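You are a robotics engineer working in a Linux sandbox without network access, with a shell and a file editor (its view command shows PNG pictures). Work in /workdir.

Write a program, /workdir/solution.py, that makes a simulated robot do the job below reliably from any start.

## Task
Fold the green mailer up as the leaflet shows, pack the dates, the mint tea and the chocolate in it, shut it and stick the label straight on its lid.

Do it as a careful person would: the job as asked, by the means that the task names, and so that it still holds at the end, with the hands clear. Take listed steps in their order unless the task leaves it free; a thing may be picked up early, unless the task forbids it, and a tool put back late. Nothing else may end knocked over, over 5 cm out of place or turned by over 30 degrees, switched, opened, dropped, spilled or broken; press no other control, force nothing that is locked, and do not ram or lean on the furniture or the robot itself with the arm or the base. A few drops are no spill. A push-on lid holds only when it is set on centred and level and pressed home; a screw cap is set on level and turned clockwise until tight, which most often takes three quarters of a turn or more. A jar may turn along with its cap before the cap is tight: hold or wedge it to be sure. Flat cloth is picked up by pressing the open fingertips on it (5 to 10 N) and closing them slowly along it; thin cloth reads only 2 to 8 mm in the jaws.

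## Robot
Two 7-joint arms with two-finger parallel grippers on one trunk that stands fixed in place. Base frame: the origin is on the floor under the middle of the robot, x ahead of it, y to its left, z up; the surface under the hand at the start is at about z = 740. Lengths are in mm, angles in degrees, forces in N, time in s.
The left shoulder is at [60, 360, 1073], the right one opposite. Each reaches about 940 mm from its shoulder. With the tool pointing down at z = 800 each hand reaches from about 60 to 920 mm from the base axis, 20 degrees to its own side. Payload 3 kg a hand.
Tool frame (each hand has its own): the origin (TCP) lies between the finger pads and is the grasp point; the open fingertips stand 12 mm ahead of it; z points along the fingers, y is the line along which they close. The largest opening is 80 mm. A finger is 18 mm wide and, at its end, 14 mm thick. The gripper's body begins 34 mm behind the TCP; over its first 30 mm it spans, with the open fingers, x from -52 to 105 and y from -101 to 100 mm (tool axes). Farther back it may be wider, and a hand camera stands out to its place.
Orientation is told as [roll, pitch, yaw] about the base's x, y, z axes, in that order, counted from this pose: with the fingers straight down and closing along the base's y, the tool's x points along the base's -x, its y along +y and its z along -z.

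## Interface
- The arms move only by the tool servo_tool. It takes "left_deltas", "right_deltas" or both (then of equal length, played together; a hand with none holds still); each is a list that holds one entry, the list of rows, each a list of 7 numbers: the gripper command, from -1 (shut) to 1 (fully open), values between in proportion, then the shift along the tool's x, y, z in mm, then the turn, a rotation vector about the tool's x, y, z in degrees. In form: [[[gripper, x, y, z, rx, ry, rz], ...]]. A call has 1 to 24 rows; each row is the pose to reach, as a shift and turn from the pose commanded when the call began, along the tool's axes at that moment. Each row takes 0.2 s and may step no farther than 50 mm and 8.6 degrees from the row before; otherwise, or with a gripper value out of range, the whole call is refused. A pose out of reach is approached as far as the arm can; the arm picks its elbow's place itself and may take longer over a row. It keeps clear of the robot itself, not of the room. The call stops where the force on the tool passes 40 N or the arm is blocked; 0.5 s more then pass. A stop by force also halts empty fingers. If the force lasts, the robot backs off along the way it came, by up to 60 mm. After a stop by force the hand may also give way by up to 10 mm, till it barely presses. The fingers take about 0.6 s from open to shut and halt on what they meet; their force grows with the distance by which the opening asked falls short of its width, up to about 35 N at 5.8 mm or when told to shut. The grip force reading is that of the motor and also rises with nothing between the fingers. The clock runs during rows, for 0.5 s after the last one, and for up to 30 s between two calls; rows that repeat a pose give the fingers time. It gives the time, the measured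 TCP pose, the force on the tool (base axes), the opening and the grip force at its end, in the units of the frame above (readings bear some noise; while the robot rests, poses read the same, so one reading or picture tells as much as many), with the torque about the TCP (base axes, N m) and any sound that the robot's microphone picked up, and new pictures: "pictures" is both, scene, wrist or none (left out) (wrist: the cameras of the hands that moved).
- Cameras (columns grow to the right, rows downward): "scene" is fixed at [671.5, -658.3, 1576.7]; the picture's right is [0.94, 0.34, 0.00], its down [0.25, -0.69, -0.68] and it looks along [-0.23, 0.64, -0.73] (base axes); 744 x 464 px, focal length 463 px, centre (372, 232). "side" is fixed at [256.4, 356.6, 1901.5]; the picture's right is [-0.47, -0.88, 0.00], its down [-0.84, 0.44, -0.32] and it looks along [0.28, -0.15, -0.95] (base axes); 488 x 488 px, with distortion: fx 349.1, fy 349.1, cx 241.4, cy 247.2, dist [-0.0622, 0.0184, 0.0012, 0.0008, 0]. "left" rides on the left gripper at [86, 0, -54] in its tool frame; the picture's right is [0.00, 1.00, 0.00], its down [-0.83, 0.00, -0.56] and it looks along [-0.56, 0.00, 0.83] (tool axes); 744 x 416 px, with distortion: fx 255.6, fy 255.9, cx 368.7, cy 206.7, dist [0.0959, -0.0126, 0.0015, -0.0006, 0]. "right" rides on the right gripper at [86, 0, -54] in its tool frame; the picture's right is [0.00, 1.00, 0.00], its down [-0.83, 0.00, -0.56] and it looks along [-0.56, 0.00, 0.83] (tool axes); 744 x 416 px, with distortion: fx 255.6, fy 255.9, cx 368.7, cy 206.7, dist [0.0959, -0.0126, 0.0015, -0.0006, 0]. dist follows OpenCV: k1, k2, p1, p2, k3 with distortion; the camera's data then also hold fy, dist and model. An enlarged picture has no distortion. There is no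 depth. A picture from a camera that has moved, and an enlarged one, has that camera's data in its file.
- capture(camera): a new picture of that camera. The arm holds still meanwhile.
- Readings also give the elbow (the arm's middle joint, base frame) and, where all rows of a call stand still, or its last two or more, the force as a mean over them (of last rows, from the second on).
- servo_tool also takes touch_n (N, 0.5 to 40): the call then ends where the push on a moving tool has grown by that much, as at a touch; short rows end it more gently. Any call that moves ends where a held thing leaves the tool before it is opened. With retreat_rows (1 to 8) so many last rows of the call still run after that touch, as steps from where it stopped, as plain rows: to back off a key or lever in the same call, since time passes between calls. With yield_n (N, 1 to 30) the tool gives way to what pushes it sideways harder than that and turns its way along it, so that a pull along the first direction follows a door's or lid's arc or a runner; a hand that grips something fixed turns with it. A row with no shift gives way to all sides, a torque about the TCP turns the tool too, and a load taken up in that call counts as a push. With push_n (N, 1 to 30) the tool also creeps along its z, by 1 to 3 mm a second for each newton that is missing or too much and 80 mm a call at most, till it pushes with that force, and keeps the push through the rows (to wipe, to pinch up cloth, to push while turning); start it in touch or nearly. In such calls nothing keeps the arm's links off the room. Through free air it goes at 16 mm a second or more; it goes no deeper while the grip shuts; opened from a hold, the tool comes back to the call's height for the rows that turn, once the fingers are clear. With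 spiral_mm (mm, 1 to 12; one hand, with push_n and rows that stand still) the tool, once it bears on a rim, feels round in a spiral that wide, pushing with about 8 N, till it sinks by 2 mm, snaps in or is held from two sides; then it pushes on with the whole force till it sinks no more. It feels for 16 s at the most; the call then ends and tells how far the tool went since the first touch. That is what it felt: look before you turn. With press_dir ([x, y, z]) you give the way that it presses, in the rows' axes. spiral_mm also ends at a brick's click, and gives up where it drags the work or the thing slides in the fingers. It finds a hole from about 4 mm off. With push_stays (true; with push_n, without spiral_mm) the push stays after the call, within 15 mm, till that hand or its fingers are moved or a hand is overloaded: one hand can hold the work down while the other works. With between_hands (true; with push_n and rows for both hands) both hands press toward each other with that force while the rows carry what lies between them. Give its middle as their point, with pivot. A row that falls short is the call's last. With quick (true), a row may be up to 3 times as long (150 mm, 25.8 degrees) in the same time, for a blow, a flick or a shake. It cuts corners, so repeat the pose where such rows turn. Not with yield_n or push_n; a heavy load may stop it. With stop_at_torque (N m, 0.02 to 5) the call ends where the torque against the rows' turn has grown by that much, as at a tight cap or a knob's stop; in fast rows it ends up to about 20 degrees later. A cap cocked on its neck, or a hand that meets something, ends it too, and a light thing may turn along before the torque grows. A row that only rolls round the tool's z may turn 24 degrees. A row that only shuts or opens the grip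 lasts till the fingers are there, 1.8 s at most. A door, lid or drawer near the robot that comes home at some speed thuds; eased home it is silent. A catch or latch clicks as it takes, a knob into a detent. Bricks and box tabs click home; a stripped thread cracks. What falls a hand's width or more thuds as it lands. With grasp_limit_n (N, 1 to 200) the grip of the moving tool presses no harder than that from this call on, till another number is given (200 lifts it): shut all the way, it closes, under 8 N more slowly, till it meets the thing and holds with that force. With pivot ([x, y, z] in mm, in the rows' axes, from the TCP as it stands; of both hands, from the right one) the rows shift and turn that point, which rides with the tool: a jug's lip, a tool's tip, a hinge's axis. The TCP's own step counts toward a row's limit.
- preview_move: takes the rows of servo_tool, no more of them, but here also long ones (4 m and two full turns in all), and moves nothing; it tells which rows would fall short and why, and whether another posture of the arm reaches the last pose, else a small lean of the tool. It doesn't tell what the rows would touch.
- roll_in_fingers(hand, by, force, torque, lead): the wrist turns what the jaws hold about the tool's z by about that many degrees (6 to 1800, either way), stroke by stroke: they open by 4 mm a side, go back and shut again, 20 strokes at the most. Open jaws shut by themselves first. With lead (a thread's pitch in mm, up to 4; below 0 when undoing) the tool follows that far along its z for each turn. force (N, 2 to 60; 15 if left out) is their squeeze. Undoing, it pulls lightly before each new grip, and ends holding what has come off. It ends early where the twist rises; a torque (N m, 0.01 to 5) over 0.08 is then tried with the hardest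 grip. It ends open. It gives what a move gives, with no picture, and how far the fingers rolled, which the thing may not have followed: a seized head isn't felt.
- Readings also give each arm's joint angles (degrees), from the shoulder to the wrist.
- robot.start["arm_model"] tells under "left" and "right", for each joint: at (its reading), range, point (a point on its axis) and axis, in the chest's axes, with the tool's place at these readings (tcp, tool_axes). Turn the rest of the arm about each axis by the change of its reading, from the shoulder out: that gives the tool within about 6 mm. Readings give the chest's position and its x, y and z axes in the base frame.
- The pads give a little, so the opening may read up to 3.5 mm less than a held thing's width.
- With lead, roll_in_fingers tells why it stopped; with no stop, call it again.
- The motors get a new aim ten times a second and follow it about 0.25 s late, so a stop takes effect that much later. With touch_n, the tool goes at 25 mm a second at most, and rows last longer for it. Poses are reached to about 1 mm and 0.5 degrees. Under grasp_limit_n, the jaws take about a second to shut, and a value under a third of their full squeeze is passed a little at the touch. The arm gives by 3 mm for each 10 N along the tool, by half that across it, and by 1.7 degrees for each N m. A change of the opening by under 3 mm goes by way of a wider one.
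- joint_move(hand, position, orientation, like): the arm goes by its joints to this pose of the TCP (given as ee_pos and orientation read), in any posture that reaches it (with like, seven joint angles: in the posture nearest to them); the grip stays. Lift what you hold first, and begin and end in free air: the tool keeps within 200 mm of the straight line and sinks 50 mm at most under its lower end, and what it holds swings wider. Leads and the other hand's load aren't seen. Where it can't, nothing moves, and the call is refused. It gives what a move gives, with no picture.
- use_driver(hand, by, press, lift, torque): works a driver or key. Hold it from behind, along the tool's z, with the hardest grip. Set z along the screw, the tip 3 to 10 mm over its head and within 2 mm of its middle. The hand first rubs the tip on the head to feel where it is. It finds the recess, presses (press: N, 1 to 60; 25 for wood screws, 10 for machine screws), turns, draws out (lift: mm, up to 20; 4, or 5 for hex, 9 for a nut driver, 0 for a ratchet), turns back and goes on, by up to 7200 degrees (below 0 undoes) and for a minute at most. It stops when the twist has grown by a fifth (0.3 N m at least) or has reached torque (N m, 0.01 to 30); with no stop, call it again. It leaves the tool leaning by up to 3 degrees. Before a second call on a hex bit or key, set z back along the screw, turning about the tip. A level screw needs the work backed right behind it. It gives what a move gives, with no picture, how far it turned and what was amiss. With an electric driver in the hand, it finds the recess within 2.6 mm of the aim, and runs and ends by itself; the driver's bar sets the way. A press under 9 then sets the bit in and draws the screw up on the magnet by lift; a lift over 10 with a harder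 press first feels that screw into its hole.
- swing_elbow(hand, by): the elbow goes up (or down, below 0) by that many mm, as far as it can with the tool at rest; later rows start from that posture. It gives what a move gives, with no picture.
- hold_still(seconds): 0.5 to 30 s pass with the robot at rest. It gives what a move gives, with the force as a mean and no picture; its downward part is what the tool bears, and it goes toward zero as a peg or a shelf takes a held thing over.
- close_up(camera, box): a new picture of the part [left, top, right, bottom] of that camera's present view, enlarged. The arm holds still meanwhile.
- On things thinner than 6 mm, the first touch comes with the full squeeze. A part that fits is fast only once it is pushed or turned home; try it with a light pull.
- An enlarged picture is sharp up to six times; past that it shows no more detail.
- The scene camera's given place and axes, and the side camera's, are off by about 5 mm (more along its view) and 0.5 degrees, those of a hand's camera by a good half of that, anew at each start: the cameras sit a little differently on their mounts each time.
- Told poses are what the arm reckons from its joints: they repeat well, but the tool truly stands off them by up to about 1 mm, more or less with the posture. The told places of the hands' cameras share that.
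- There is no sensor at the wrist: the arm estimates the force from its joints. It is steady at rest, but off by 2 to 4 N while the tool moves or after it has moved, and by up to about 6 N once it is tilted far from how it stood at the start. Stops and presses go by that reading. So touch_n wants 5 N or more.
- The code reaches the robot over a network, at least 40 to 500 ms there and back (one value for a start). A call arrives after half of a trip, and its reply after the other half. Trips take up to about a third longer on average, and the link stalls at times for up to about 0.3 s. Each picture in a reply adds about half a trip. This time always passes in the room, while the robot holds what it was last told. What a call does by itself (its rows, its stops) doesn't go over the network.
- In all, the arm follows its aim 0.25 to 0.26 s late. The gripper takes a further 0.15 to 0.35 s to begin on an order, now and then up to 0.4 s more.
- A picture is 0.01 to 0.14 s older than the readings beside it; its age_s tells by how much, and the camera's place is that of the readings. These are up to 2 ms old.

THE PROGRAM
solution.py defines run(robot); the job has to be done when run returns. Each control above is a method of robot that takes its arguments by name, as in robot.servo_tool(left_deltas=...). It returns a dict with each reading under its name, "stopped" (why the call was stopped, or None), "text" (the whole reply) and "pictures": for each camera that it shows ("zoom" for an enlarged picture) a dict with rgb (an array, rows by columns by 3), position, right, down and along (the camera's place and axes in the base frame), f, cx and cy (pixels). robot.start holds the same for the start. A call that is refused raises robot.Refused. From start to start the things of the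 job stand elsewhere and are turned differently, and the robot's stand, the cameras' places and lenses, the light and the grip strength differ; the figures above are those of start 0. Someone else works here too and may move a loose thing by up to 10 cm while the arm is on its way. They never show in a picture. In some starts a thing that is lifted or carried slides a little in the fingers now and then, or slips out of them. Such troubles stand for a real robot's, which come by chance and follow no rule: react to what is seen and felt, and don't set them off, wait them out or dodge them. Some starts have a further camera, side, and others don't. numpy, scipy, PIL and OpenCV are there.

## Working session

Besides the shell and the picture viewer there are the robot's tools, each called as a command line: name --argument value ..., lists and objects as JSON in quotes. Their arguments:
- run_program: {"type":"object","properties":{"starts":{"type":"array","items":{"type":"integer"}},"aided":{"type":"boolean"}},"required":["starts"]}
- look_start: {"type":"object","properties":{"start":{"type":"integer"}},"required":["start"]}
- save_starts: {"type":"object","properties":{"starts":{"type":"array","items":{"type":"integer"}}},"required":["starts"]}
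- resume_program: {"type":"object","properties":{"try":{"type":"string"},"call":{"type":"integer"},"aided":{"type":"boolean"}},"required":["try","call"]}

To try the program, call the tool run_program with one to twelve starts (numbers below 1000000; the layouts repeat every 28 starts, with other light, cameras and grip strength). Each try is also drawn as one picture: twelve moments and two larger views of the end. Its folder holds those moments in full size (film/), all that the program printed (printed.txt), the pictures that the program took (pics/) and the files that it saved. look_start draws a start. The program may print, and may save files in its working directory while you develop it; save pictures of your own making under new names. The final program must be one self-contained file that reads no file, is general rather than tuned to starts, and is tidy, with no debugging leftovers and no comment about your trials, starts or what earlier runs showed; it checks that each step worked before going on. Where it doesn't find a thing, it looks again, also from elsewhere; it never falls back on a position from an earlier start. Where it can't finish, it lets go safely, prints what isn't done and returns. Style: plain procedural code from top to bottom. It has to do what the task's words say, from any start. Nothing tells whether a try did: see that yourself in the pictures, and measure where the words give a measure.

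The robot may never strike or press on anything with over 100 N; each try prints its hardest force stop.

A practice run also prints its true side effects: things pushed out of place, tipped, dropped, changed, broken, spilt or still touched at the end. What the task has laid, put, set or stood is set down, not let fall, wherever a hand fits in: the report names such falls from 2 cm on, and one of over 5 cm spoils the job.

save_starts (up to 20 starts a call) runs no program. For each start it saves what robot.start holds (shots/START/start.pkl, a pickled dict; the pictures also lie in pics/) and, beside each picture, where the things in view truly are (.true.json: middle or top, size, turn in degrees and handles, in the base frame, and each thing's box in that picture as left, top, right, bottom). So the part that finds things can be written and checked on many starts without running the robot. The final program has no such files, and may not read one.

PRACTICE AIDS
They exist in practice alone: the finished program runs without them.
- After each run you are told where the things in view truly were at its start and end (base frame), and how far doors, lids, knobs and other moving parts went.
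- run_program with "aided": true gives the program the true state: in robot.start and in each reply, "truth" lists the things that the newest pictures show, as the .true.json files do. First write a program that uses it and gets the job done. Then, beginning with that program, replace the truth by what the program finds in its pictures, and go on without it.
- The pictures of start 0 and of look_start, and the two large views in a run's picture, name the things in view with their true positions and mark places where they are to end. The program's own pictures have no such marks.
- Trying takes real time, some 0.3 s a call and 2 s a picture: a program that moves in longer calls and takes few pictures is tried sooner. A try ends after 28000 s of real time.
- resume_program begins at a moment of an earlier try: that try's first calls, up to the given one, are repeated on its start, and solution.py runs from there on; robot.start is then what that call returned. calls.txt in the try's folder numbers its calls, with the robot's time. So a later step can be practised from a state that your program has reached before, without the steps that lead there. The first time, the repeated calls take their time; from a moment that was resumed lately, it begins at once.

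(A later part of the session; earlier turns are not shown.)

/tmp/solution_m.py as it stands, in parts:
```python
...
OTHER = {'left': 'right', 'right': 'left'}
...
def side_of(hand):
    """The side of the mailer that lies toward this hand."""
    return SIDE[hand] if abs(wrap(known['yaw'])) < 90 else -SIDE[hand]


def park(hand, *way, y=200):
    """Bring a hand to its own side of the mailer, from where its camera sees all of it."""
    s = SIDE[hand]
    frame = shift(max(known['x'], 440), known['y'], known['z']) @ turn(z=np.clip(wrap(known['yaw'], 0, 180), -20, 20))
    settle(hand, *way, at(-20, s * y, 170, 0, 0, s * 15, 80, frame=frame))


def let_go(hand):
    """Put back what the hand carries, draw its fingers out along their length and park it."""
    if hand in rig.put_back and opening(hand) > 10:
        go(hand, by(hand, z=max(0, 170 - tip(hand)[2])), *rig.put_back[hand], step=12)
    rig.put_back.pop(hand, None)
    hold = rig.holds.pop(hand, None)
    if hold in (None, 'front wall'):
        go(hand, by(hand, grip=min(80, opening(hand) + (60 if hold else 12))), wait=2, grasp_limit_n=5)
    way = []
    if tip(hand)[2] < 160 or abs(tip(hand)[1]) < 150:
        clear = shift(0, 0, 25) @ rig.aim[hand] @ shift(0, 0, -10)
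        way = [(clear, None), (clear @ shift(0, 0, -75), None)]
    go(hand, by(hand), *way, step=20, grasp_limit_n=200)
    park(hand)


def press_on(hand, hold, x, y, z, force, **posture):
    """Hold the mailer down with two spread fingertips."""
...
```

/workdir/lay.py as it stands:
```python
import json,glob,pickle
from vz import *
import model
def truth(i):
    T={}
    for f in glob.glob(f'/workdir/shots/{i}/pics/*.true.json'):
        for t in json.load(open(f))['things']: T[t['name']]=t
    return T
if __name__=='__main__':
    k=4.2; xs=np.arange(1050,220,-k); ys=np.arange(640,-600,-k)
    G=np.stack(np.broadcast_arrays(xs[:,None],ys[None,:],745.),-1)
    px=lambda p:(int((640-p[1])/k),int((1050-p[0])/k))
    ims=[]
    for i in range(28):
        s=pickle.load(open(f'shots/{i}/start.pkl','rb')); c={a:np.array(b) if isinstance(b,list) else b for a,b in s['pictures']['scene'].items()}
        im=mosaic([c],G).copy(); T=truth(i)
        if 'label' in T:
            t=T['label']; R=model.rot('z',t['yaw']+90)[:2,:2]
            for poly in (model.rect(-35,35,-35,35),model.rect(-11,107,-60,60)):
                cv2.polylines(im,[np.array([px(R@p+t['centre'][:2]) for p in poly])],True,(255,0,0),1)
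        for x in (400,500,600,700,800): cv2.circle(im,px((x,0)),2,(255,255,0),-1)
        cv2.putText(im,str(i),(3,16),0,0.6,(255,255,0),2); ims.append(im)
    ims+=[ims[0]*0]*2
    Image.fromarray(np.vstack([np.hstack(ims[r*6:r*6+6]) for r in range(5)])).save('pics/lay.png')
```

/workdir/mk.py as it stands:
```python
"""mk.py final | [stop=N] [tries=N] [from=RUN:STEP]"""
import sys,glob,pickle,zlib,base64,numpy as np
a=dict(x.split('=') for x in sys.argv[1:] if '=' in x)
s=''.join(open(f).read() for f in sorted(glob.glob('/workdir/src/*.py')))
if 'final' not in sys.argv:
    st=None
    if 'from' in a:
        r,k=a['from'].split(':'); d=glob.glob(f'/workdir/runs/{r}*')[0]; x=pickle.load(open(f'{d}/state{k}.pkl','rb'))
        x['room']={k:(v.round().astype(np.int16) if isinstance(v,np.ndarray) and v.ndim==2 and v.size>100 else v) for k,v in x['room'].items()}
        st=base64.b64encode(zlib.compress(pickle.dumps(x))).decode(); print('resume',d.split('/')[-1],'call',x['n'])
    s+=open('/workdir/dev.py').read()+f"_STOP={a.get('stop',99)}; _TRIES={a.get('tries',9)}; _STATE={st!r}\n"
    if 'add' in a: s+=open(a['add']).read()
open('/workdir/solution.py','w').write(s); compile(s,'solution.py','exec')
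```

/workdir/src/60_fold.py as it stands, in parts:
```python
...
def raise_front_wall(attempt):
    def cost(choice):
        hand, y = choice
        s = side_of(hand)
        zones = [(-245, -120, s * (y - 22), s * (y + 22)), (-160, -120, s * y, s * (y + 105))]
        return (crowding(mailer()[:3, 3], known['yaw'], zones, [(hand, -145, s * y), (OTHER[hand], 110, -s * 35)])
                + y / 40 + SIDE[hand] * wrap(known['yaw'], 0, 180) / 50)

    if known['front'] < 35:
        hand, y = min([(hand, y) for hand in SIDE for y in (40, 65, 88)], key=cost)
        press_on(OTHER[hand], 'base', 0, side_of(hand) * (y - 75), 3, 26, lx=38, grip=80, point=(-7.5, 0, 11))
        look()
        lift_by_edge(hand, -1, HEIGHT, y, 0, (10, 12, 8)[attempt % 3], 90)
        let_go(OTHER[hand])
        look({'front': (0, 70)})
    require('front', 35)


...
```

```bash
cd /workdir && python3 - <<'E'
import re
p='src/60_fold.py'; s=open(p).read()
s=s.replace("""        press_on(OTHER[hand], 'base', 0, side_of(hand)""","""        park(hand)
        press_on(OTHER[hand], 'base', 8, side_of(hand)""")
open(p,'w').write(s)
E
python3 t_mock.py 5 2 2>&1 | cut -c1-210 | tail -8; python3 t_mock.py 0 4 2>&1 | cut -c1-210;  python3 t_mock.py 21 4 2>&1 | cut -c1-210; python3 mk.py stop=1
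```

```text
mint tea (array([571., 526., 749.]), 167) [573.0, 520.0, 757.0] -13.0
label (array([ 491., -330.,  815.]), -13) [482.0, -319.0, 815.0] -14.0
edge 335.0 0.13558697700500488
# raising the front wall 0
7 line [1320, 1307, 821, 801, 170]  arms(10.3, 'body', 'body', 18) {'r': [20, 17, 23, 143, -14, 23, -36]}
8 line [1320, 1307, 821, 803, 170]  arms(16.2, 'body', 'body', 0) {'r': [24, 15, 25, 152, -16, 17, -28]}
The mailer is folded, packed, shut and labelled.
calls 11 time 39
# survey 0
search 640.0 0.0 -174.0 [644.0, 0.0, 741.0] 184.0 2.5031871795654297
dates (array([413., 377., 749.]), 121) [421.0, 379.0, 757.0] 121.0
chocolate None [567.0, 465.0, 757.0] 120.0
mint tea (array([484., 425., 749.]), 119) [494.0, 422.0, 757.0] 121.0
label (array([ 513., -343.,  815.]), 24) [514.0, -341.0, 815.0] 26.0
edge 350.0 0.14700841903686523
# raising the front wall 0
2 line [1320, 1307, 819, 702, 175, 170]  arms(23.3, 'body', 'body', 18) {'r': [31, 36, 0, 107, -83, 16, -75]}
3 line [1320, 1307, 819, 702, 175, 170]  arms(33.7, 'tip-', 'body', 0) {'r': [32, 42, -2, 104, -90, 15, -67]}
8 line [1320, 1307, 821, 801, 170]  arms(10.3, 'body', 'body', 18) {'l': [11, 45, 13, 92, -15, 43, -54]}
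9 line [1320, 1307, 821, 803, 170]  arms(16.2, 'body', 'body', 0) {'l': [12, 58, 13, 69, -15, 52, -59]}
# laying the mailer out 46
plan walls [ 644.    0. -176.] -> [[410.  20.   0.]] 34 1.7
plan walls [470.  60. -72.] -> [[410.  20.   0.]] 13 1.0
plan walls [410.  20.   0.] -> [] 0 0.6
# raising the back wall 117
44 line [1320, 1307, 831, 801, 170]  arms(34.4, 'l6', 'l5b', 14) {'r': [9, 22, 17, 125, -13, 33, -36]}
45 line [1320, 1307, 831, 803, 170]  arms(34.6, 'l6', 'l5b', 2) {'r': [10, 36, 14, 111, -16, 33, -37]}
The mailer is folded, packed, shut and labelled.
calls 48 time 151
# survey 0
search 580.0 135.0 -144.0 [571.0, 132.0, 741.0] 217.0 2.510406970977783
dates None [627.0, 370.0, 757.0] -166.0
chocolate (array([586., 533., 749.]), 13) [587.0, 535.0, 757.0] -166.0
mint tea None [607.0, 453.0, 757.0] -166.0
label (array([ 521., -333.,  815.]), -9) [519.0, -329.0, 815.0] -10.0
edge 325.0 0.15130829811096191
# raising the front wall 0
2 line [1320, 1307, 819, 702, 175, 170]  arms(21.7, 'body', 'l5b', 23) limit(0, 'right', 'j7') {'r': [62, 50, -9, 93, 105, -7, 95]}
3 line [1320, 1307, 819, 702, 175, 170]  arms(21.2, 'body', 'l5b', 2) {'r': [62, 50, -8, 92, 107, -7, 92]}
4 line [1320, 1307, 819, 706, 170]  arms(14.9, 'body', 'l5b', 4) {'r': [66, 56, -15, 88, 119, -3, 85]}
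5 line [1320, 1307, 819, 708, 183, 170]  arms(15.4, 'body', 'l5b', 0) {'r': [65, 56, -13, 87, 121, -4, 82]}
6 line [1320, 1307, 821, 799, 175, 170]  arms(10.6, 'body', 'l5b', 2) {'l': [1, 36, 6, 120, -12, 23, -37]}
8 line [1320, 1307, 821, 801, 170]  arms(-2.7, 'l7', 'l5b', 18) {'l': [2, 23, 10, 133, -13, 24, -30]}
9 line [1320, 1307, 821, 803, 170]  arms(1.1, 'l7', 'l5b', 0) {'l': [-2, 30, 9, 122, -12, 27, -36]}
10 line [1320, 1307, 821, 805, 677, 175, 170]  arms(8.2, 'body', 'l5b', 10) {'l': [-4, -7, 8, 154, 30, 31, -1]}
11 line [1320, 1307, 822, 692, 170]  arms(16.4, 'body', 'l5b', 0) {'r': [68, 38, -15, 104, 124, -6, 77]}
12 line [1320, 1307, 822, 693, 677, 175, 170]  SHORT((243.1), 'right', 21) limit(0, 'right', 'j5') {'r': [4, 63, 44, 42, 164, -33, -177]}
# laying the mailer out 43
plan walls [ 571.  132. -143.] -> [[430.  10.  -5.]] 26 1.3
14 line [1320, 1307, 752, 739, 721, 170]  SHORT((459.7), 'right', 14) limit(-26, 'right', 'j4') {'r': [25, 84, 129, 28, 102, -33, -209]}
15 line [1320, 1307, 752, 739, 722, 170]  SHORT((534.4), 'right', 6) limit(-4, 'right', 'j4') {'r': [10, 99, 114, 43, 87, -33, -194]}
16 line [1320, 1307, 752, 739, 724, 170]  SHORT((534.4), 'right', 1) limit(-4, 'right', 'j4') {'r': [10, 99, 114, 43, 87, -33, -194]}
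17 line [1320, 1307, 752, 741, 170]  SHORT((510.9), 'right', 1) limit(-4, 'right', 'j4') {'r': [10, 99, 114, 43, 87, -33, -194]}
18 line [1320, 1307, 752, 742, 170]  SHORT((418.4), 'right', 0) limit(-4, 'right', 'j4') {'r': [10, 99, 114, 43, 87, -33, -194]}
19 line [1320, 1307, 753, 170]  SHORT((434.5), 'right', 6) limit(-4, 'right', 'j4') {'r': [10, 99, 114, 43, 87, -33, -194]}
20 line [1320, 1307, 754, 687, 170]  SHORT((434.5), 'right', 2) limit(-4, 'right', 'j4') {'r': [25, 99, 129, 28, 102, -33, -209]}
21 line [1320, 1307, 754, 692, 170]  SHORT((426.5), 'right', 1) limit(-4, 'right', 'j4') {'r': [10, 99, 114, 43, 87, -33, -194]}
22 line [1320, 1307, 754, 693, 677, 175, 170]  arms(0.8, 'body', 'body', 6) table(-51,body,R) SHORT((866.5), 'right', 9) limit(-26, 'right', 'j4') {'r': [-164, -99, 164, 6, 164, -33, -209]}
23 line [1320, 1307, 754, 693, 677, 175, 170]  table(-51,body,R) SHORT((650.3), 'right', 3) limit(-26, 'right', 'j4') {'r': [-164, -99, 164, 6, 164, -33, -192]}
24 line [1320, 1307, 755, 677, 175, 170]  table(-45,body,R) {'l': [1, -3, 0, 146, 21, 44, -35]}
plan walls [440. 130. -74.] -> [[430.  10.  -5.]] 12 0.9
25 line [1320, 1307, 752, 738, 175, 170]  table(-45,body,R) {'l': [-6, -20, -8, 149, 20, 57, -25]}
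26 line [1320, 1307, 752, 739, 721, 170]  arms(-21.6, 'tip-', 'body', 8) table(-51,body,R) SHORT((681.5), 'right', 3) limit(-26, 'right', 'j4') {'r': [-116, -80, 164, 6, 164, -33, -157]}
27 line [1320, 1307, 752, 739, 722, 170]  arms(-23.2, 'body', 'blk', 0) SHORT((354.8), 'right', 1) limit(-26, 'right', 'j4') {'r': [-111, -82, 164, 8, 164, -33, -140]}
28 line [1320, 1307, 752, 739, 724, 170]  arms(24.3, 'body', 'l6', 8) SHORT((333.1), 'right', 1) limit(-26, 'right', 'j4') {'r': [-119, -91, 164, 6, 164, -33, -155]}
29 line [1320, 1307, 752, 741, 170]  table(-51,body,R) SHORT((624.7), 'right', 10) limit(-26, 'right', 'j4') {'r': [-164, -99, 164, 6, 164, -33, -209]}
30 line [1320, 1307, 752, 742, 170]  table(-51,body,R) SHORT((561.3), 'right', 1) limit(-26, 'right', 'j4') {'r': [-164, -99, 164, 6, 164, -33, -209]}
31 line [1320, 1307, 753, 170]  table(-51,body,R) SHORT((590.4), 'right', 7) limit(-26, 'right', 'j4') {'r': [-164, -99, 164, 6, 164, -33, -209]}
32 line [1320, 1307, 754, 687, 170]  table(-51,body,R) SHORT((590.4), 'right', 2) limit(-26, 'right', 'j4') {'r': [-164, -99, 164, 6, 164, -33, -209]}
33 line [1320, 1307, 754, 692, 170]  table(-51,body,R) SHORT((612.7), 'right', 10) limit(-26, 'right', 'j4') {'r': [-164, -99, 164, 6, 164, -33, -209]}
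34 line [1320, 1307, 754, 693, 677, 175, 170]  table(-51,body,R) SHORT((601.7), 'right', 0) limit(-26, 'right', 'j4') {'r': [-164, -99, 164, 6, 164, -33, -209]}
35 line [1320, 1307, 755, 677, 175, 170]  table(-51,body,R) {'l': [10, -10, 8, 156, 30, 34, -11]}
plan walls [430.  10.  -5.] -> [] 0 0.6
# raising the back wall 110
36 line [1320, 1307, 829, 702, 175, 170]  table(-51,body,R) {'l': [24, 24, 16, 132, 2, 37, 33]}
37 line [1320, 1307, 829, 706, 170]  table(-51,body,R) {'l': [25, 30, 14, 130, 1, 32, 33]}
38 line [1320, 1307, 829, 708, 183, 170]  table(-51,body,R) {'l': [26, 30, 14, 130, 2, 32, 32]}
39 line [1320, 1307, 831, 799, 175, 170]  table(-51,body,R) SHORT((530.4), 'right', 0) limit(-26, 'right', 'j4') {'r': [-164, -99, 164, 6, 164, -33, -209]}
40 line [1320, 1307, 831, 800, 170]  table(-51,body,R) SHORT((280.7), 'right', 10) limit(-26, 'right', 'j4') {'r': [-164, -99, 164, 6, 164, -33, -209]}
41 line [1320, 1307, 831, 801, 170]  table(-51,body,R) SHORT((354.8), 'right', 20) limit(-26, 'right', 'j4') {'r': [-164, -99, 164, 6, 164, -33, -209]}
42 line [1320, 1307, 831, 803, 170]  table(-51,body,R) SHORT((346.8), 'right', 0) limit(-26, 'right', 'j4') {'r': [-164, -99, 164, 6, 164, -33, -209]}
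43 line [1320, 1307, 831, 805, 677, 175, 170]  table(-51,body,R) SHORT((560.2), 'right', 18) limit(-26, 'right', 'j4') {'r': [-164, -99, 164, 6, 164, -33, -209]}
44 line [1320, 1307, 832, 692, 170]  table(-51,body,R) {'l': [24, 17, 15, 129, 5, 47, 31]}
45 line [1320, 1307, 832, 693, 677, 175, 170]  table(-51,body,R) {'l': [11, -10, 7, 156, 29, 34, -11]}
The mailer is folded, packed, shut and labelled.
calls 45 time 143
```

run_program --starts '[0,1,2,3,4,5,6,7,8,9,21,24]' --aided true

```text
start 0: the program ran to its end; ended at 99 s after 54 calls; force stops 0; side effects: none; picture: runs/060_start0/film.png
truly, at the start (base frame, mm): green mailer middle [644.0, 0.0, 741.0], turned 94.0 degrees; dates middle [421.0, 379.0, 757.0], turned 121.0 degrees; green mailer inside top [640.0, 0.0, 743.0], turned 94.0 degrees; mint tea middle [494.0, 422.0, 757.0], turned 121.0 degrees; chocolate middle [567.0, 465.0, 757.0], turned 120.0 degrees; label middle [514.0, -341.0, 815.0], turned -64.0 degrees; green mailer lid middle [470.0, -12.0, 741.0], turned to -0.0 degrees (shut 90.0, open 0.0); green mailer left lid wing middle [479.0, -131.0, 741.0], turned to 0.0 degrees (shut 90.0, open 0.0); green mailer back wall middle [556.0, -6.0, 741.0], turned to -0.0 degrees (shut 90.0, open 0.0); beige work board middle [494.0, 422.0, 744.0], turned 121.0 degrees; green mailer tuck flap middle [387.0, -18.0, 741.0], turned to -0.0 degrees (shut 90.0, open 0.0); green mailer left back ear middle [566.0, -128.0, 741.0], turned to 0.0 degrees (shut 90.0, open 0.0); green mailer right lid wing middle [463.0, 107.0, 741.0], turned to 0.0 degrees (shut 90.0, open 0.0); green mailer right back ear middle [549.0, 117.0, 741.0], turned to 0.0 degrees (shut 90.0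, open 0.0); green mailer left outer wall middle [654.0, -139.0, 741.0], turned to -0.0 degrees (shut 90.0, open 0.0); green mailer left wall top middle [657.0, -179.0, 741.0], turned to 0.0 degrees (shut 90.0, open 0.0)
truly, at the end (base frame, mm): green mailer middle [644.0, 0.0, 741.0], turned 94.0 degrees; dates middle [421.0, 379.0, 757.0], turned 121.0 degrees; green mailer inside top [640.0, 0.0, 743.0], turned 94.0 degrees; mint tea middle [494.0, 422.0, 757.0], turned 121.0 degrees; chocolate middle [567.0, 465.0, 757.0], turned 120.0 degrees; label middle [514.0, -341.0, 815.0], turned -64.0 degrees; green mailer left inner wall middle [659.0, -218.0, 741.0], turned to 0.0 degrees (shut 90.0, open 0.0); green mailer right inner wall middle [629.0, 218.0, 741.0], turned to 0.0 degrees (shut 90.0, open 0.0); green mailer left wall top middle [657.0, -179.0, 741.0], turned to 0.0 degrees (shut 90.0, open 0.0); green mailer right wall top middle [631.0, 180.0, 741.0], turned to 0.0 degrees (shut 90.0, open 0.0); green mailer left outer wall middle [654.0, -139.0, 741.0], turned to -0.0 degrees (shut 90.0, open 0.0); green mailer right outer wall middle [634.0, 140.0, 741.0], turned to -0.0 degrees (shut 90.0, open 0.0); label feeder middle [557.0, -320.0, 777.0], turned -64.0 degrees; green mailer right back ear middle [549.0, 117.0, 741.0], turned to 0.0 degrees (shut 90.0, open 0.0); green mailer left back ear middle [566.0, -128.0, 741.0], turned to 0.0 degrees (shut 90.0, open 0.0); green mailer left front ear middle [739.0, -116.0, 741.0], turned to -0.0 degrees (shut 90.0, open 0.0)
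truly, parts that move: green mailer lid turns from 90 (shut) to 0 (open) degrees: -0 at the start, -0 to -0 on the way, -0 at the end; green mailer left lid wing turns from 90 (shut) to 0 (open) degrees: 0 at the start, 0 to 0 on the way, 0 at the end; green mailer back wall turns from 90 (shut) to 0 (open) degrees: -0 at the start, -0 to -0 on the way, -0 at the end; green mailer tuck flap turns from 90 (shut) to 0 (open) degrees: -0 at the start, -0 to -0 on the way, -0 at the end; green mailer left back ear turns from 90 (shut) to 0 (open) degrees: 0 at the start, 0 to 0 on the way, 0 at the end; green mailer right lid wing turns from 90 (shut) to 0 (open) degrees: 0 at the start, 0 to 0 on the way, 0 at the end; green mailer right back ear turns from 90 (shut) to 0 (open) degrees: 0 at the start, 0 to 0 on the way, 0 at the end; green mailer left outer wall turns from 90 (shut) to 0 (open) degrees: -0 at the start, -0 to -0 on the way, -0 at the end

start 1: the program ran to its end; ended at 86 s after 54 calls; force stops 0; side effects: none; picture: runs/060_start1/film.png
truly, at the start (base frame, mm): green mailer middle [430.0, 51.0, 741.0], turned -73.0 degrees; dates middle [588.0, 315.0, 757.0], turned -164.0 degrees; green mailer inside top [433.0, 52.0, 743.0], turned -73.0 degrees; mint tea middle [565.0, 397.0, 757.0], turned -164.0 degrees; chocolate middle [541.0, 478.0, 757.0], turned -164.0 degrees; label middle [448.0, -333.0, 815.0], turned -82.0 degrees; green mailer right outer wall middle [471.0, -83.0, 741.0], turned to -0.0 degrees (shut 90.0, open 0.0); green mailer right back ear middle [548.0, -41.0, 741.0], turned to 0.0 degrees (shut 90.0, open 0.0); green mailer right wall top middle [483.0, -121.0, 741.0], turned to 0.0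 degrees (shut 90.0, open 0.0); green mailer right front ear middle [383.0, -92.0, 741.0], turned to -0.0 degrees (shut 90.0, open 0.0); green mailer right inner wall middle [494.0, -158.0, 741.0], turned to 0.0 degrees (shut 90.0, open 0.0); green mailer back wall middle [514.0, 77.0, 741.0], turned to -0.0 degrees (shut 90.0, open 0.0); green mailer right lid wing middle [630.0, -11.0, 741.0], turned to 0.0 degrees (shut 90.0, open 0.0); green mailer front wall middle [346.0, 25.0, 741.0], turned to -0.0 degrees (shut 90.0, open 0.0); green mailer left inner wall middle [365.0, 260.0, 741.0], turned to 0.0 degrees (shut 90.0, open 0.0); green mailer lid middle [596.0, 103.0, 741.0], turned to -0.0 degrees (shut 90.0, open 0.0)
truly, at the end (base frame, mm): green mailer middle [430.0, 51.0, 741.0], turned -73.0 degrees; dates middle [588.0, 315.0, 757.0], turned -164.0 degrees; green mailer inside top [433.0, 52.0, 743.0], turned -73.0 degrees; mint tea middle [565.0, 397.0, 757.0], turned -164.0 degrees; chocolate middle [541.0, 478.0, 757.0], turned -164.0 degrees; label middle [448.0, -333.0, 815.0], turned -82.0 degrees; green mailer right inner wall middle [494.0, -158.0, 741.0], turned to 0.0 degrees (shut 90.0, open 0.0); green mailer left inner wall middle [365.0, 260.0, 741.0], turned to 0.0 degrees (shut 90.0, open 0.0); green mailer left wall top middle [376.0, 223.0, 741.0], turned to 0.0 degrees (shut 90.0, open 0.0); green mailer right wall top middle [483.0, -121.0, 741.0], turned to 0.0 degrees (shut 90.0, open 0.0); green mailer left outer wall middle [388.0, 185.0, 741.0], turned to -0.0 degrees (shut 90.0, open 0.0); green mailer right outer wall middle [471.0, -83.0, 741.0], turned to -0.0 degrees (shut 90.0, open 0.0); green mailer left front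 ear middle [311.0, 143.0, 741.0], turned to -0.0 degrees (shut 90.0, open 0.0); green mailer right front ear middle [383.0, -92.0, 741.0], turned to -0.0 degrees (shut 90.0, open 0.0); green mailer left back ear middle [476.0, 194.0, 741.0], turned to 0.0 degrees (shut 90.0, open 0.0); green mailer right back ear middle [548.0, -41.0, 741.0], turned to 0.0 degrees (shut 90.0, open 0.0)
truly, parts that move: green mailer right outer wall turns from 90 (shut) to 0 (open) degrees: -0 at the start, -0 to -0 on the way, -0 at the end; green mailer right back ear turns from 90 (shut) to 0 (open) degrees: 0 at the start, 0 to 0 on the way, 0 at the end; green mailer right wall top turns from 90 (shut) to 0 (open) degrees: 0 at the start, 0 to 0 on the way, 0 at the end; green mailer right front ear turns from 90 (shut) to 0 (open) degrees: -0 at the start, -0 to -0 on the way, -0 at the end; green mailer right inner wall turns from 90 (shut) to 0 (open) degrees: 0 at the start, 0 to 0 on the way, 0 at the end; green mailer back wall turns from 90 (shut) to 0 (open) degrees: -0 at the start, -0 to -0 on the way, -0 at the end; green mailer right lid wing turns from 90 (shut) to 0 (open) degrees: 0 at the start, 0 to 0 on the way, 0 at the end; green mailer front wall turns from 90 (shut) to 0 (open) degrees: -0 at the start, -0 to -0 on the way, -0 at the end

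start 2: the program ran to its end; ended at 108 s after 54 calls; force stops 0; side effects: none; picture: runs/060_start2/film.png
truly, at the start (base frame, mm): green mailer middle [564.0, 95.0, 741.0], turned -60.0 degrees; dates middle [707.0, 394.0, 757.0], turned -106.0 degrees; green mailer inside top [568.0, 97.0, 743.0], turned -60.0 degrees; mint tea middle [626.0, 418.0, 757.0], turned -106.0 degrees; chocolate middle [544.0, 443.0, 757.0], turned -106.0 degrees; label middle [609.0, -311.0, 815.0], turned -73.0 degrees; green mailer right front ear middle [551.0, -55.0, 741.0], turned to -0.0 degrees (shut 90.0, open 0.0); green mailer right outer wall middle [634.0, -26.0, 741.0], turned to -0.0 degrees (shut 90.0, open 0.0); green mailer front wall middle [488.0, 51.0, 741.0], turned to -0.0 degrees (shut 90.0, open 0.0); green mailer right wall top middle [654.0, -61.0, 741.0], turned to 0.0 degrees (shut 90.0, open 0.0); green mailer right inner wall middle [674.0, -95.0, 741.0], turned to 0.0 degrees (shut 90.0, open 0.0); green mailer right back ear middle [701.0, 32.0, 741.0], turned to 0.0 degrees (shut 90.0, open 0.0); green mailer left inner wall middle [455.0, 284.0, 741.0], turned to 0.0 degrees (shut 90.0, open 0.0); green mailer back wall middle [641.0, 139.0, 741.0], turned to -0.0 degrees (shut 90.0, open 0.0); green mailer left wall top middle [475.0, 251.0, 741.0], turned to 0.0 degrees (shut 90.0, open 0.0); green mailer left front ear middle [428.0, 158.0, 741.0], turned to -0.0 degrees (shut 90.0, open 0.0)
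truly, at the end (base frame, mm): green mailer middle [564.0, 95.0, 741.0], turned -60.0 degrees; dates middle [707.0, 394.0, 757.0], turned -106.0 degrees; green mailer inside top [568.0, 97.0, 743.0], turned -60.0 degrees; mint tea middle [626.0, 418.0, 757.0], turned -106.0 degrees; chocolate middle [544.0, 443.0, 757.0], turned -106.0 degrees; label middle [609.0, -311.0, 815.0], turned -73.0 degrees; green mailer left inner wall middle [455.0, 284.0, 741.0], turned to 0.0 degrees (shut 90.0, open 0.0); green mailer left wall top middle [475.0, 251.0, 741.0], turned to 0.0 degrees (shut 90.0, open 0.0); green mailer right wall top middle [654.0, -61.0, 741.0], turned to 0.0 degrees (shut 90.0, open 0.0); green mailer right inner wall middle [674.0, -95.0, 741.0], turned to 0.0 degrees (shut 90.0, open 0.0); green mailer left outer wall middle [494.0, 216.0, 741.0], turned to -0.0 degrees (shut 90.0, open 0.0); green mailer right outer wall middle [634.0, -26.0, 741.0], turned to -0.0 degrees (shut 90.0, open 0.0); green mailer right front ear middle [551.0, -55.0, 741.0], turned to -0.0 degrees (shut 90.0, open 0.0); green mailer left back ear middle [578.0, 244.0, 741.0], turned to 0.0 degrees (shut 90.0, open 0.0); green mailer left front ear middle [428.0, 158.0, 741.0], turned to -0.0 degrees (shut 90.0, open 0.0); green mailer right back ear middle [701.0, 32.0, 741.0], turned to 0.0 degrees (shut 90.0, open 0.0)
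truly, parts that move: green mailer right front ear turns from 90 (shut) to 0 (open) degrees: -0 at the start, -0 to -0 on the way, -0 at the end; green mailer right outer wall turns from 90 (shut) to 0 (open) degrees: -0 at the start, -0 to -0 on the way, -0 at the end; green mailer front wall turns from 90 (shut) to 0 (open) degrees: -0 at the start, -0 to -0 on the way, -0 at the end; green mailer right wall top turns from 90 (shut) to 0 (open) degrees: 0 at the start, 0 to 0 on the way, 0 at the end; green mailer right inner wall turns from 90 (shut) to 0 (open) degrees: 0 at the start, 0 to 0 on the way, 0 at the end; green mailer right back ear turns from 90 (shut) to 0 (open) degrees: 0 at the start, 0 to 0 on the way, 0 at the end; green mailer left inner wall turns from 90 (shut) to 0 (open) degrees: 0 at the start, 0 to 0 on the way, 0 at the end; green mailer back wall turns from 90 (shut) to 0 (open) degrees: -0 at the start, -0 to -0 on the way, -0 at the end

start 3: the program ran to its end; ended at 92 s after 54 calls; force stops 0; side effects: none; picture: runs/060_start3/film.png
truly, at the start (base frame, mm): green mailer middle [530.0, 12.0, 741.0], turned -78.0 degrees; dates middle [496.0, 490.0, 757.0], turned 23.0 degrees; green mailer inside top [534.0, 13.0, 743.0], turned -78.0 degrees; mint tea middle [529.0, 412.0, 757.0], turned 23.0 degrees; chocolate middle [561.0, 333.0, 757.0], turned 23.0 degrees; label middle [590.0, -355.0, 815.0], turned -106.0 degrees; beige work board middle [529.0, 412.0, 744.0], turned 23.0 degrees; green mailer right outer wall middle [560.0, -125.0, 741.0], turned to -0.0 degrees (shut 90.0, open 0.0); green mailer right wall top middle [568.0, -164.0, 741.0], turned to 0.0 degrees (shut 90.0,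 open 0.0); green mailer left inner wall middle [484.0, 226.0, 741.0], turned to 0.0 degrees (shut 90.0, open 0.0); green mailer right inner wall middle [577.0, -202.0, 741.0], turned to 0.0 degrees (shut 90.0, open 0.0); green mailer right back ear middle [641.0, -90.0, 741.0], turned to 0.0 degrees (shut 90.0, open 0.0); green mailer right front ear middle [472.0, -126.0, 741.0], turned to -0.0 degrees (shut 90.0, open 0.0); green mailer left wall top middle [492.0, 188.0, 741.0], turned to 0.0 degrees (shut 90.0, open 0.0); green mailer back wall middle [617.0, 31.0, 741.0], turned to -0.0 degrees (shut 90.0, open 0.0); green mailer front wall middle [445.0, -7.0, 741.0], turned to -0.0 degrees (shut 90.0, open 0.0)
truly, at the end (base frame, mm): green mailer middle [530.0, 12.0, 741.0], turned -78.0 degrees; dates middle [496.0, 490.0, 757.0], turned 23.0 degrees; green mailer inside top [534.0, 13.0, 743.0], turned -78.0 degrees; mint tea middle [529.0, 412.0, 757.0], turned 23.0 degrees; chocolate middle [561.0, 333.0, 757.0], turned 23.0 degrees; label middle [590.0, -355.0, 815.0], turned -106.0 degrees; green mailer right inner wall middle [577.0, -202.0, 741.0], turned to 0.0 degrees (shut 90.0, open 0.0); green mailer left inner wall middle [484.0, 226.0, 741.0], turned to 0.0 degrees (shut 90.0, open 0.0); green mailer left wall top middle [492.0, 188.0, 741.0], turned to 0.0 degrees (shut 90.0, open 0.0); green mailer right wall top middle [568.0, -164.0, 741.0], turned to 0.0 degrees (shut 90.0, open 0.0); green mailer left outer wall middle [501.0, 149.0, 741.0], turned to -0.0 degrees (shut 90.0, open 0.0); green mailer right outer wall middle [560.0, -125.0, 741.0], turned to -0.0 degrees (shut 90.0, open 0.0); green mailer left front ear middle [420.0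, 114.0, 741.0], turned to -0.0 degrees (shut 90.0, open 0.0); green mailer right front ear middle [472.0, -126.0, 741.0], turned to -0.0 degrees (shut 90.0, open 0.0); green mailer left back ear middle [589.0, 150.0, 741.0], turned to 0.0 degrees (shut 90.0, open 0.0); green mailer right back ear middle [641.0, -90.0, 741.0], turned to 0.0 degrees (shut 90.0, open 0.0)
truly, parts that move: green mailer right outer wall turns from 90 (shut) to 0 (open) degrees: -0 at the start, -0 to -0 on the way, -0 at the end; green mailer right wall top turns from 90 (shut) to 0 (open) degrees: 0 at the start, 0 to 0 on the way, 0 at the end; green mailer left inner wall turns from 90 (shut) to 0 (open) degrees: 0 at the start, 0 to 0 on the way, 0 at the end; green mailer right inner wall turns from 90 (shut) to 0 (open) degrees: 0 at the start, 0 to 0 on the way, 0 at the end; green mailer right back ear turns from 90 (shut) to 0 (open) degrees: 0 at the start, 0 to 0 on the way, 0 at the end; green mailer right front ear turns from 90 (shut) to 0 (open) degrees: -0 at the start, -0 to -0 on the way, -0 at the end; green mailer left wall top turns from 90 (shut) to 0 (open) degrees: 0 at the start, 0 to 0 on the way, 0 at the end; green mailer back wall turns from 90 (shut) to 0 (open) degrees: -0 at the start, -0 to -0 on the way, -0 at the end

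start 4: the program ran to its end; ended at 45 s after 30 calls; force stops 0; side effects: none; picture: runs/060_start4/film.png
truly, at the start (base frame, mm): green mailer middle [580.0, -25.0, 741.0], turned -110.0 degrees; dates middle [539.0, 414.0, 757.0], turned 74.0 degrees; green mailer inside top [584.0, -26.0, 743.0], turned -110.0 degrees; mint tea middle [621.0, 391.0, 757.0], turned 74.0 degrees; chocolate middle [702.0, 367.0, 757.0], turned 74.0 degrees; label middle [573.0, -372.0, 815.0], turned -103.0 degrees; green mailer right back ear middle [619.0, -170.0, 741.0], turned to 0.0 degrees (shut 90.0, open 0.0); green mailer right lid wing middle [702.0, -196.0, 741.0], turned to 0.0 degrees (shut 90.0, open 0.0); green mailer back wall middle [663.0, -55.0, 741.0], turned to -0.0 degrees (shut 90.0, open 0.0); green mailer right outer wall middle [532.0, -156.0, 741.0], turned to -0.0 degrees (shut 90.0, open 0.0); green mailer lid middle [744.0, -85.0, 741.0], turned to -0.0 degrees (shut 90.0, open 0.0); green mailer right wall top middle [518.0, -193.0, 741.0], turned to 0.0 degrees (shut 90.0, open 0.0); green mailer right inner wall middle [505.0, -230.0, 741.0], turned to 0.0 degrees (shut 90.0, open 0.0); green mailer tuck flap middle [822.0, -114.0, 741.0], turned to -0.0 degrees (shut 90.0, open 0.0); green mailer right front ear middle [457.0, -110.0, 741.0], turned to -0.0 degrees (shut 90.0, open 0.0); beige work board middle [621.0, 391.0, 744.0], turned 74.0 degrees
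truly, at the end (base frame, mm): green mailer middle [580.0, -25.0, 741.0], turned -110.0 degrees; dates middle [539.0, 414.0, 757.0], turned 74.0 degrees; green mailer inside top [584.0, -26.0, 743.0], turned -110.0 degrees; mint tea middle [621.0, 391.0, 757.0], turned 74.0 degrees; chocolate middle [702.0, 367.0, 757.0], turned 74.0 degrees; label middle [573.0, -372.0, 815.0], turned -103.0 degrees; green mailer right outer wall middle [532.0, -156.0, 741.0], turned to -0.0 degrees (shut 90.0, open 0.0); green mailer right wall top middle [518.0, -193.0, 741.0], turned to 0.0 degrees (shut 90.0, open 0.0); green mailer left front ear middle [542.0, 120.0, 741.0], turned to -0.0 degrees (shut 90.0, open 0.0); green mailer right inner wall middle [505.0, -230.0, 741.0], turned to 0.0 degrees (shut 90.0, open 0.0); green mailer right front ear middle [457.0, -110.0, 741.0], turned to -0.0 degrees (shut 90.0, open 0.0); green mailer right back ear middle [619.0, -170.0, 741.0], turned to 0.0 degrees (shut 90.0, open 0.0); green mailer left outer wall middle [629.0, 107.0, 741.0], turned to -0.0 degrees (shut 90.0, open 0.0); green mailer left wall top middle [643.0, 144.0, 741.0], turned to 0.0 degrees (shut 90.0, open 0.0); green mailer front wall middle [498.0, 6.0, 741.0], turned to -0.0 degrees (shut 90.0, open 0.0); green mailer left inner wall middle [656.0, 181.0, 741.0], turned to 0.0 degrees (shut 90.0, open 0.0)
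truly, parts that move: green mailer right back ear turns from 90 (shut) to 0 (open) degrees: 0 at the start, 0 to 0 on the way, 0 at the end; green mailer right lid wing turns from 90 (shut) to 0 (open) degrees: 0 at the start, 0 to 0 on the way, 0 at the end; green mailer back wall turns from 90 (shut) to 0 (open) degrees: -0 at the start, -0 to -0 on the way, -0 at the end; green mailer right outer wall turns from 90 (shut) to 0 (open) degrees: -0 at the start, -0 to -0 on the way, -0 at the end; green mailer lid turns from 90 (shut) to 0 (open) degrees: -0 at the start, -0 to -0 on the way, -0 at the end; green mailer right wall top turns from 90 (shut) to 0 (open) degrees: 0 at the start, 0 to 0 on the way, 0 at the end; green mailer right inner wall turns from 90 (shut) to 0 (open) degrees: 0 at the start, 0 to 0 on the way, 0 at the end; green mailer tuck flap turns from 90 (shut) to 0 (open) degrees: -0 at the start, -0 to -0 on the way, -0 at the end

start 5: the program ran to its end; ended at 99 s after 54 calls; force stops 0; side effects: none; picture: runs/060_start5/film.png
truly, at the start (base frame, mm): green mailer middle [445.0, 16.0, 741.0], turned -88.0 degrees; dates middle [592.0, 603.0, 757.0], turned -13.0 degrees; green mailer inside top [449.0, 16.0, 743.0], turned -88.0 degrees; mint tea middle [573.0, 520.0, 757.0], turned -13.0 degrees; chocolate middle [553.0, 438.0, 757.0], turned -13.0 degrees; label middle [482.0, -319.0, 815.0], turned -104.0 degrees; green mailer back wall middle [533.0, 19.0, 741.0], turned to -0.0 degrees (shut 90.0, open 0.0); green mailer lid middle [619.0, 22.0, 741.0], turned to -0.0 degrees (shut 90.0, open 0.0); green mailer right back ear middle [535.0, -104.0, 741.0], turned to 0.0 degrees (shut 90.0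, open 0.0); green mailer right lid wing middle [622.0, -97.0, 741.0], turned to 0.0 degrees (shut 90.0, open 0.0); green mailer left back ear middle [527.0, 142.0, 741.0], turned to 0.0 degrees (shut 90.0, open 0.0); green mailer right outer wall middle [449.0, -124.0, 741.0], turned to -0.0 degrees (shut 90.0, open 0.0); green mailer left lid wing middle [614.0, 141.0, 741.0], turned to 0.0 degrees (shut 90.0, open 0.0); green mailer front wall middle [357.0, 13.0, 741.0], turned to -0.0 degrees (shut 90.0, open 0.0); green mailer left outer wall middle [440.0, 156.0, 741.0], turned to -0.0 degrees (shut 90.0, open 0.0); green mailer tuck flap middle [702.0, 25.0, 741.0], turned to -0.0 degrees (shut 90.0, open 0.0)
truly, at the end (base frame, mm): green mailer middle [445.0, 16.0, 741.0], turned -88.0 degrees; dates middle [592.0, 603.0, 757.0], turned -13.0 degrees; green mailer inside top [449.0, 16.0, 743.0], turned -88.0 degrees; mint tea middle [573.0, 520.0, 757.0], turned -13.0 degrees; chocolate middle [553.0, 438.0, 757.0], turned -13.0 degrees; label middle [482.0, -319.0, 815.0], turned -104.0 degrees; green mailer right inner wall middle [452.0, -202.0, 741.0], turned to 0.0 degrees (shut 90.0, open 0.0); green mailer left inner wall middle [438.0, 235.0, 741.0], turned to 0.0 degrees (shut 90.0, open 0.0); green mailer right wall top middle [451.0, -164.0, 741.0], turned to 0.0 degrees (shut 90.0, open 0.0); green mailer left wall top middle [439.0, 196.0, 741.0], turned to 0.0 degrees (shut 90.0, open 0.0); green mailer right outer wall middle [449.0, -124.0, 741.0], turned to -0.0 degrees (shut 90.0, open 0.0); green mailer left outer wall middle [440.0, 156.0, 741.0], turned to -0.0 degrees (shut 90.0, open 0.0); green mailer right front ear middle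 [362.0, -109.0, 741.0], turned to -0.0 degrees (shut 90.0, open 0.0); green mailer left front ear middle [354.0, 136.0, 741.0], turned to -0.0 degrees (shut 90.0, open 0.0); green mailer right back ear middle [535.0, -104.0, 741.0], turned to 0.0 degrees (shut 90.0, open 0.0); green mailer left back ear middle [527.0, 142.0, 741.0], turned to 0.0 degrees (shut 90.0, open 0.0)
truly, parts that move: green mailer back wall turns from 90 (shut) to 0 (open) degrees: -0 at the start, -0 to -0 on the way, -0 at the end; green mailer lid turns from 90 (shut) to 0 (open) degrees: -0 at the start, -0 to -0 on the way, -0 at the end; green mailer right back ear turns from 90 (shut) to 0 (open) degrees: 0 at the start, 0 to 0 on the way, 0 at the end; green mailer right lid wing turns from 90 (shut) to 0 (open) degrees: 0 at the start, 0 to 0 on the way, 0 at the end; green mailer left back ear turns from 90 (shut) to 0 (open) degrees: 0 at the start, 0 to 0 on the way, 0 at the end; green mailer right outer wall turns from 90 (shut) to 0 (open) degrees: -0 at the start, -0 to -0 on the way, -0 at the end; green mailer left lid wing turns from 90 (shut) to 0 (open) degrees: 0 at the start, 0 to 0 on the way, 0 at the end; green mailer front wall turns from 90 (shut) to 0 (open) degrees: -0 at the start, -0 to -0 on the way, -0 at the end

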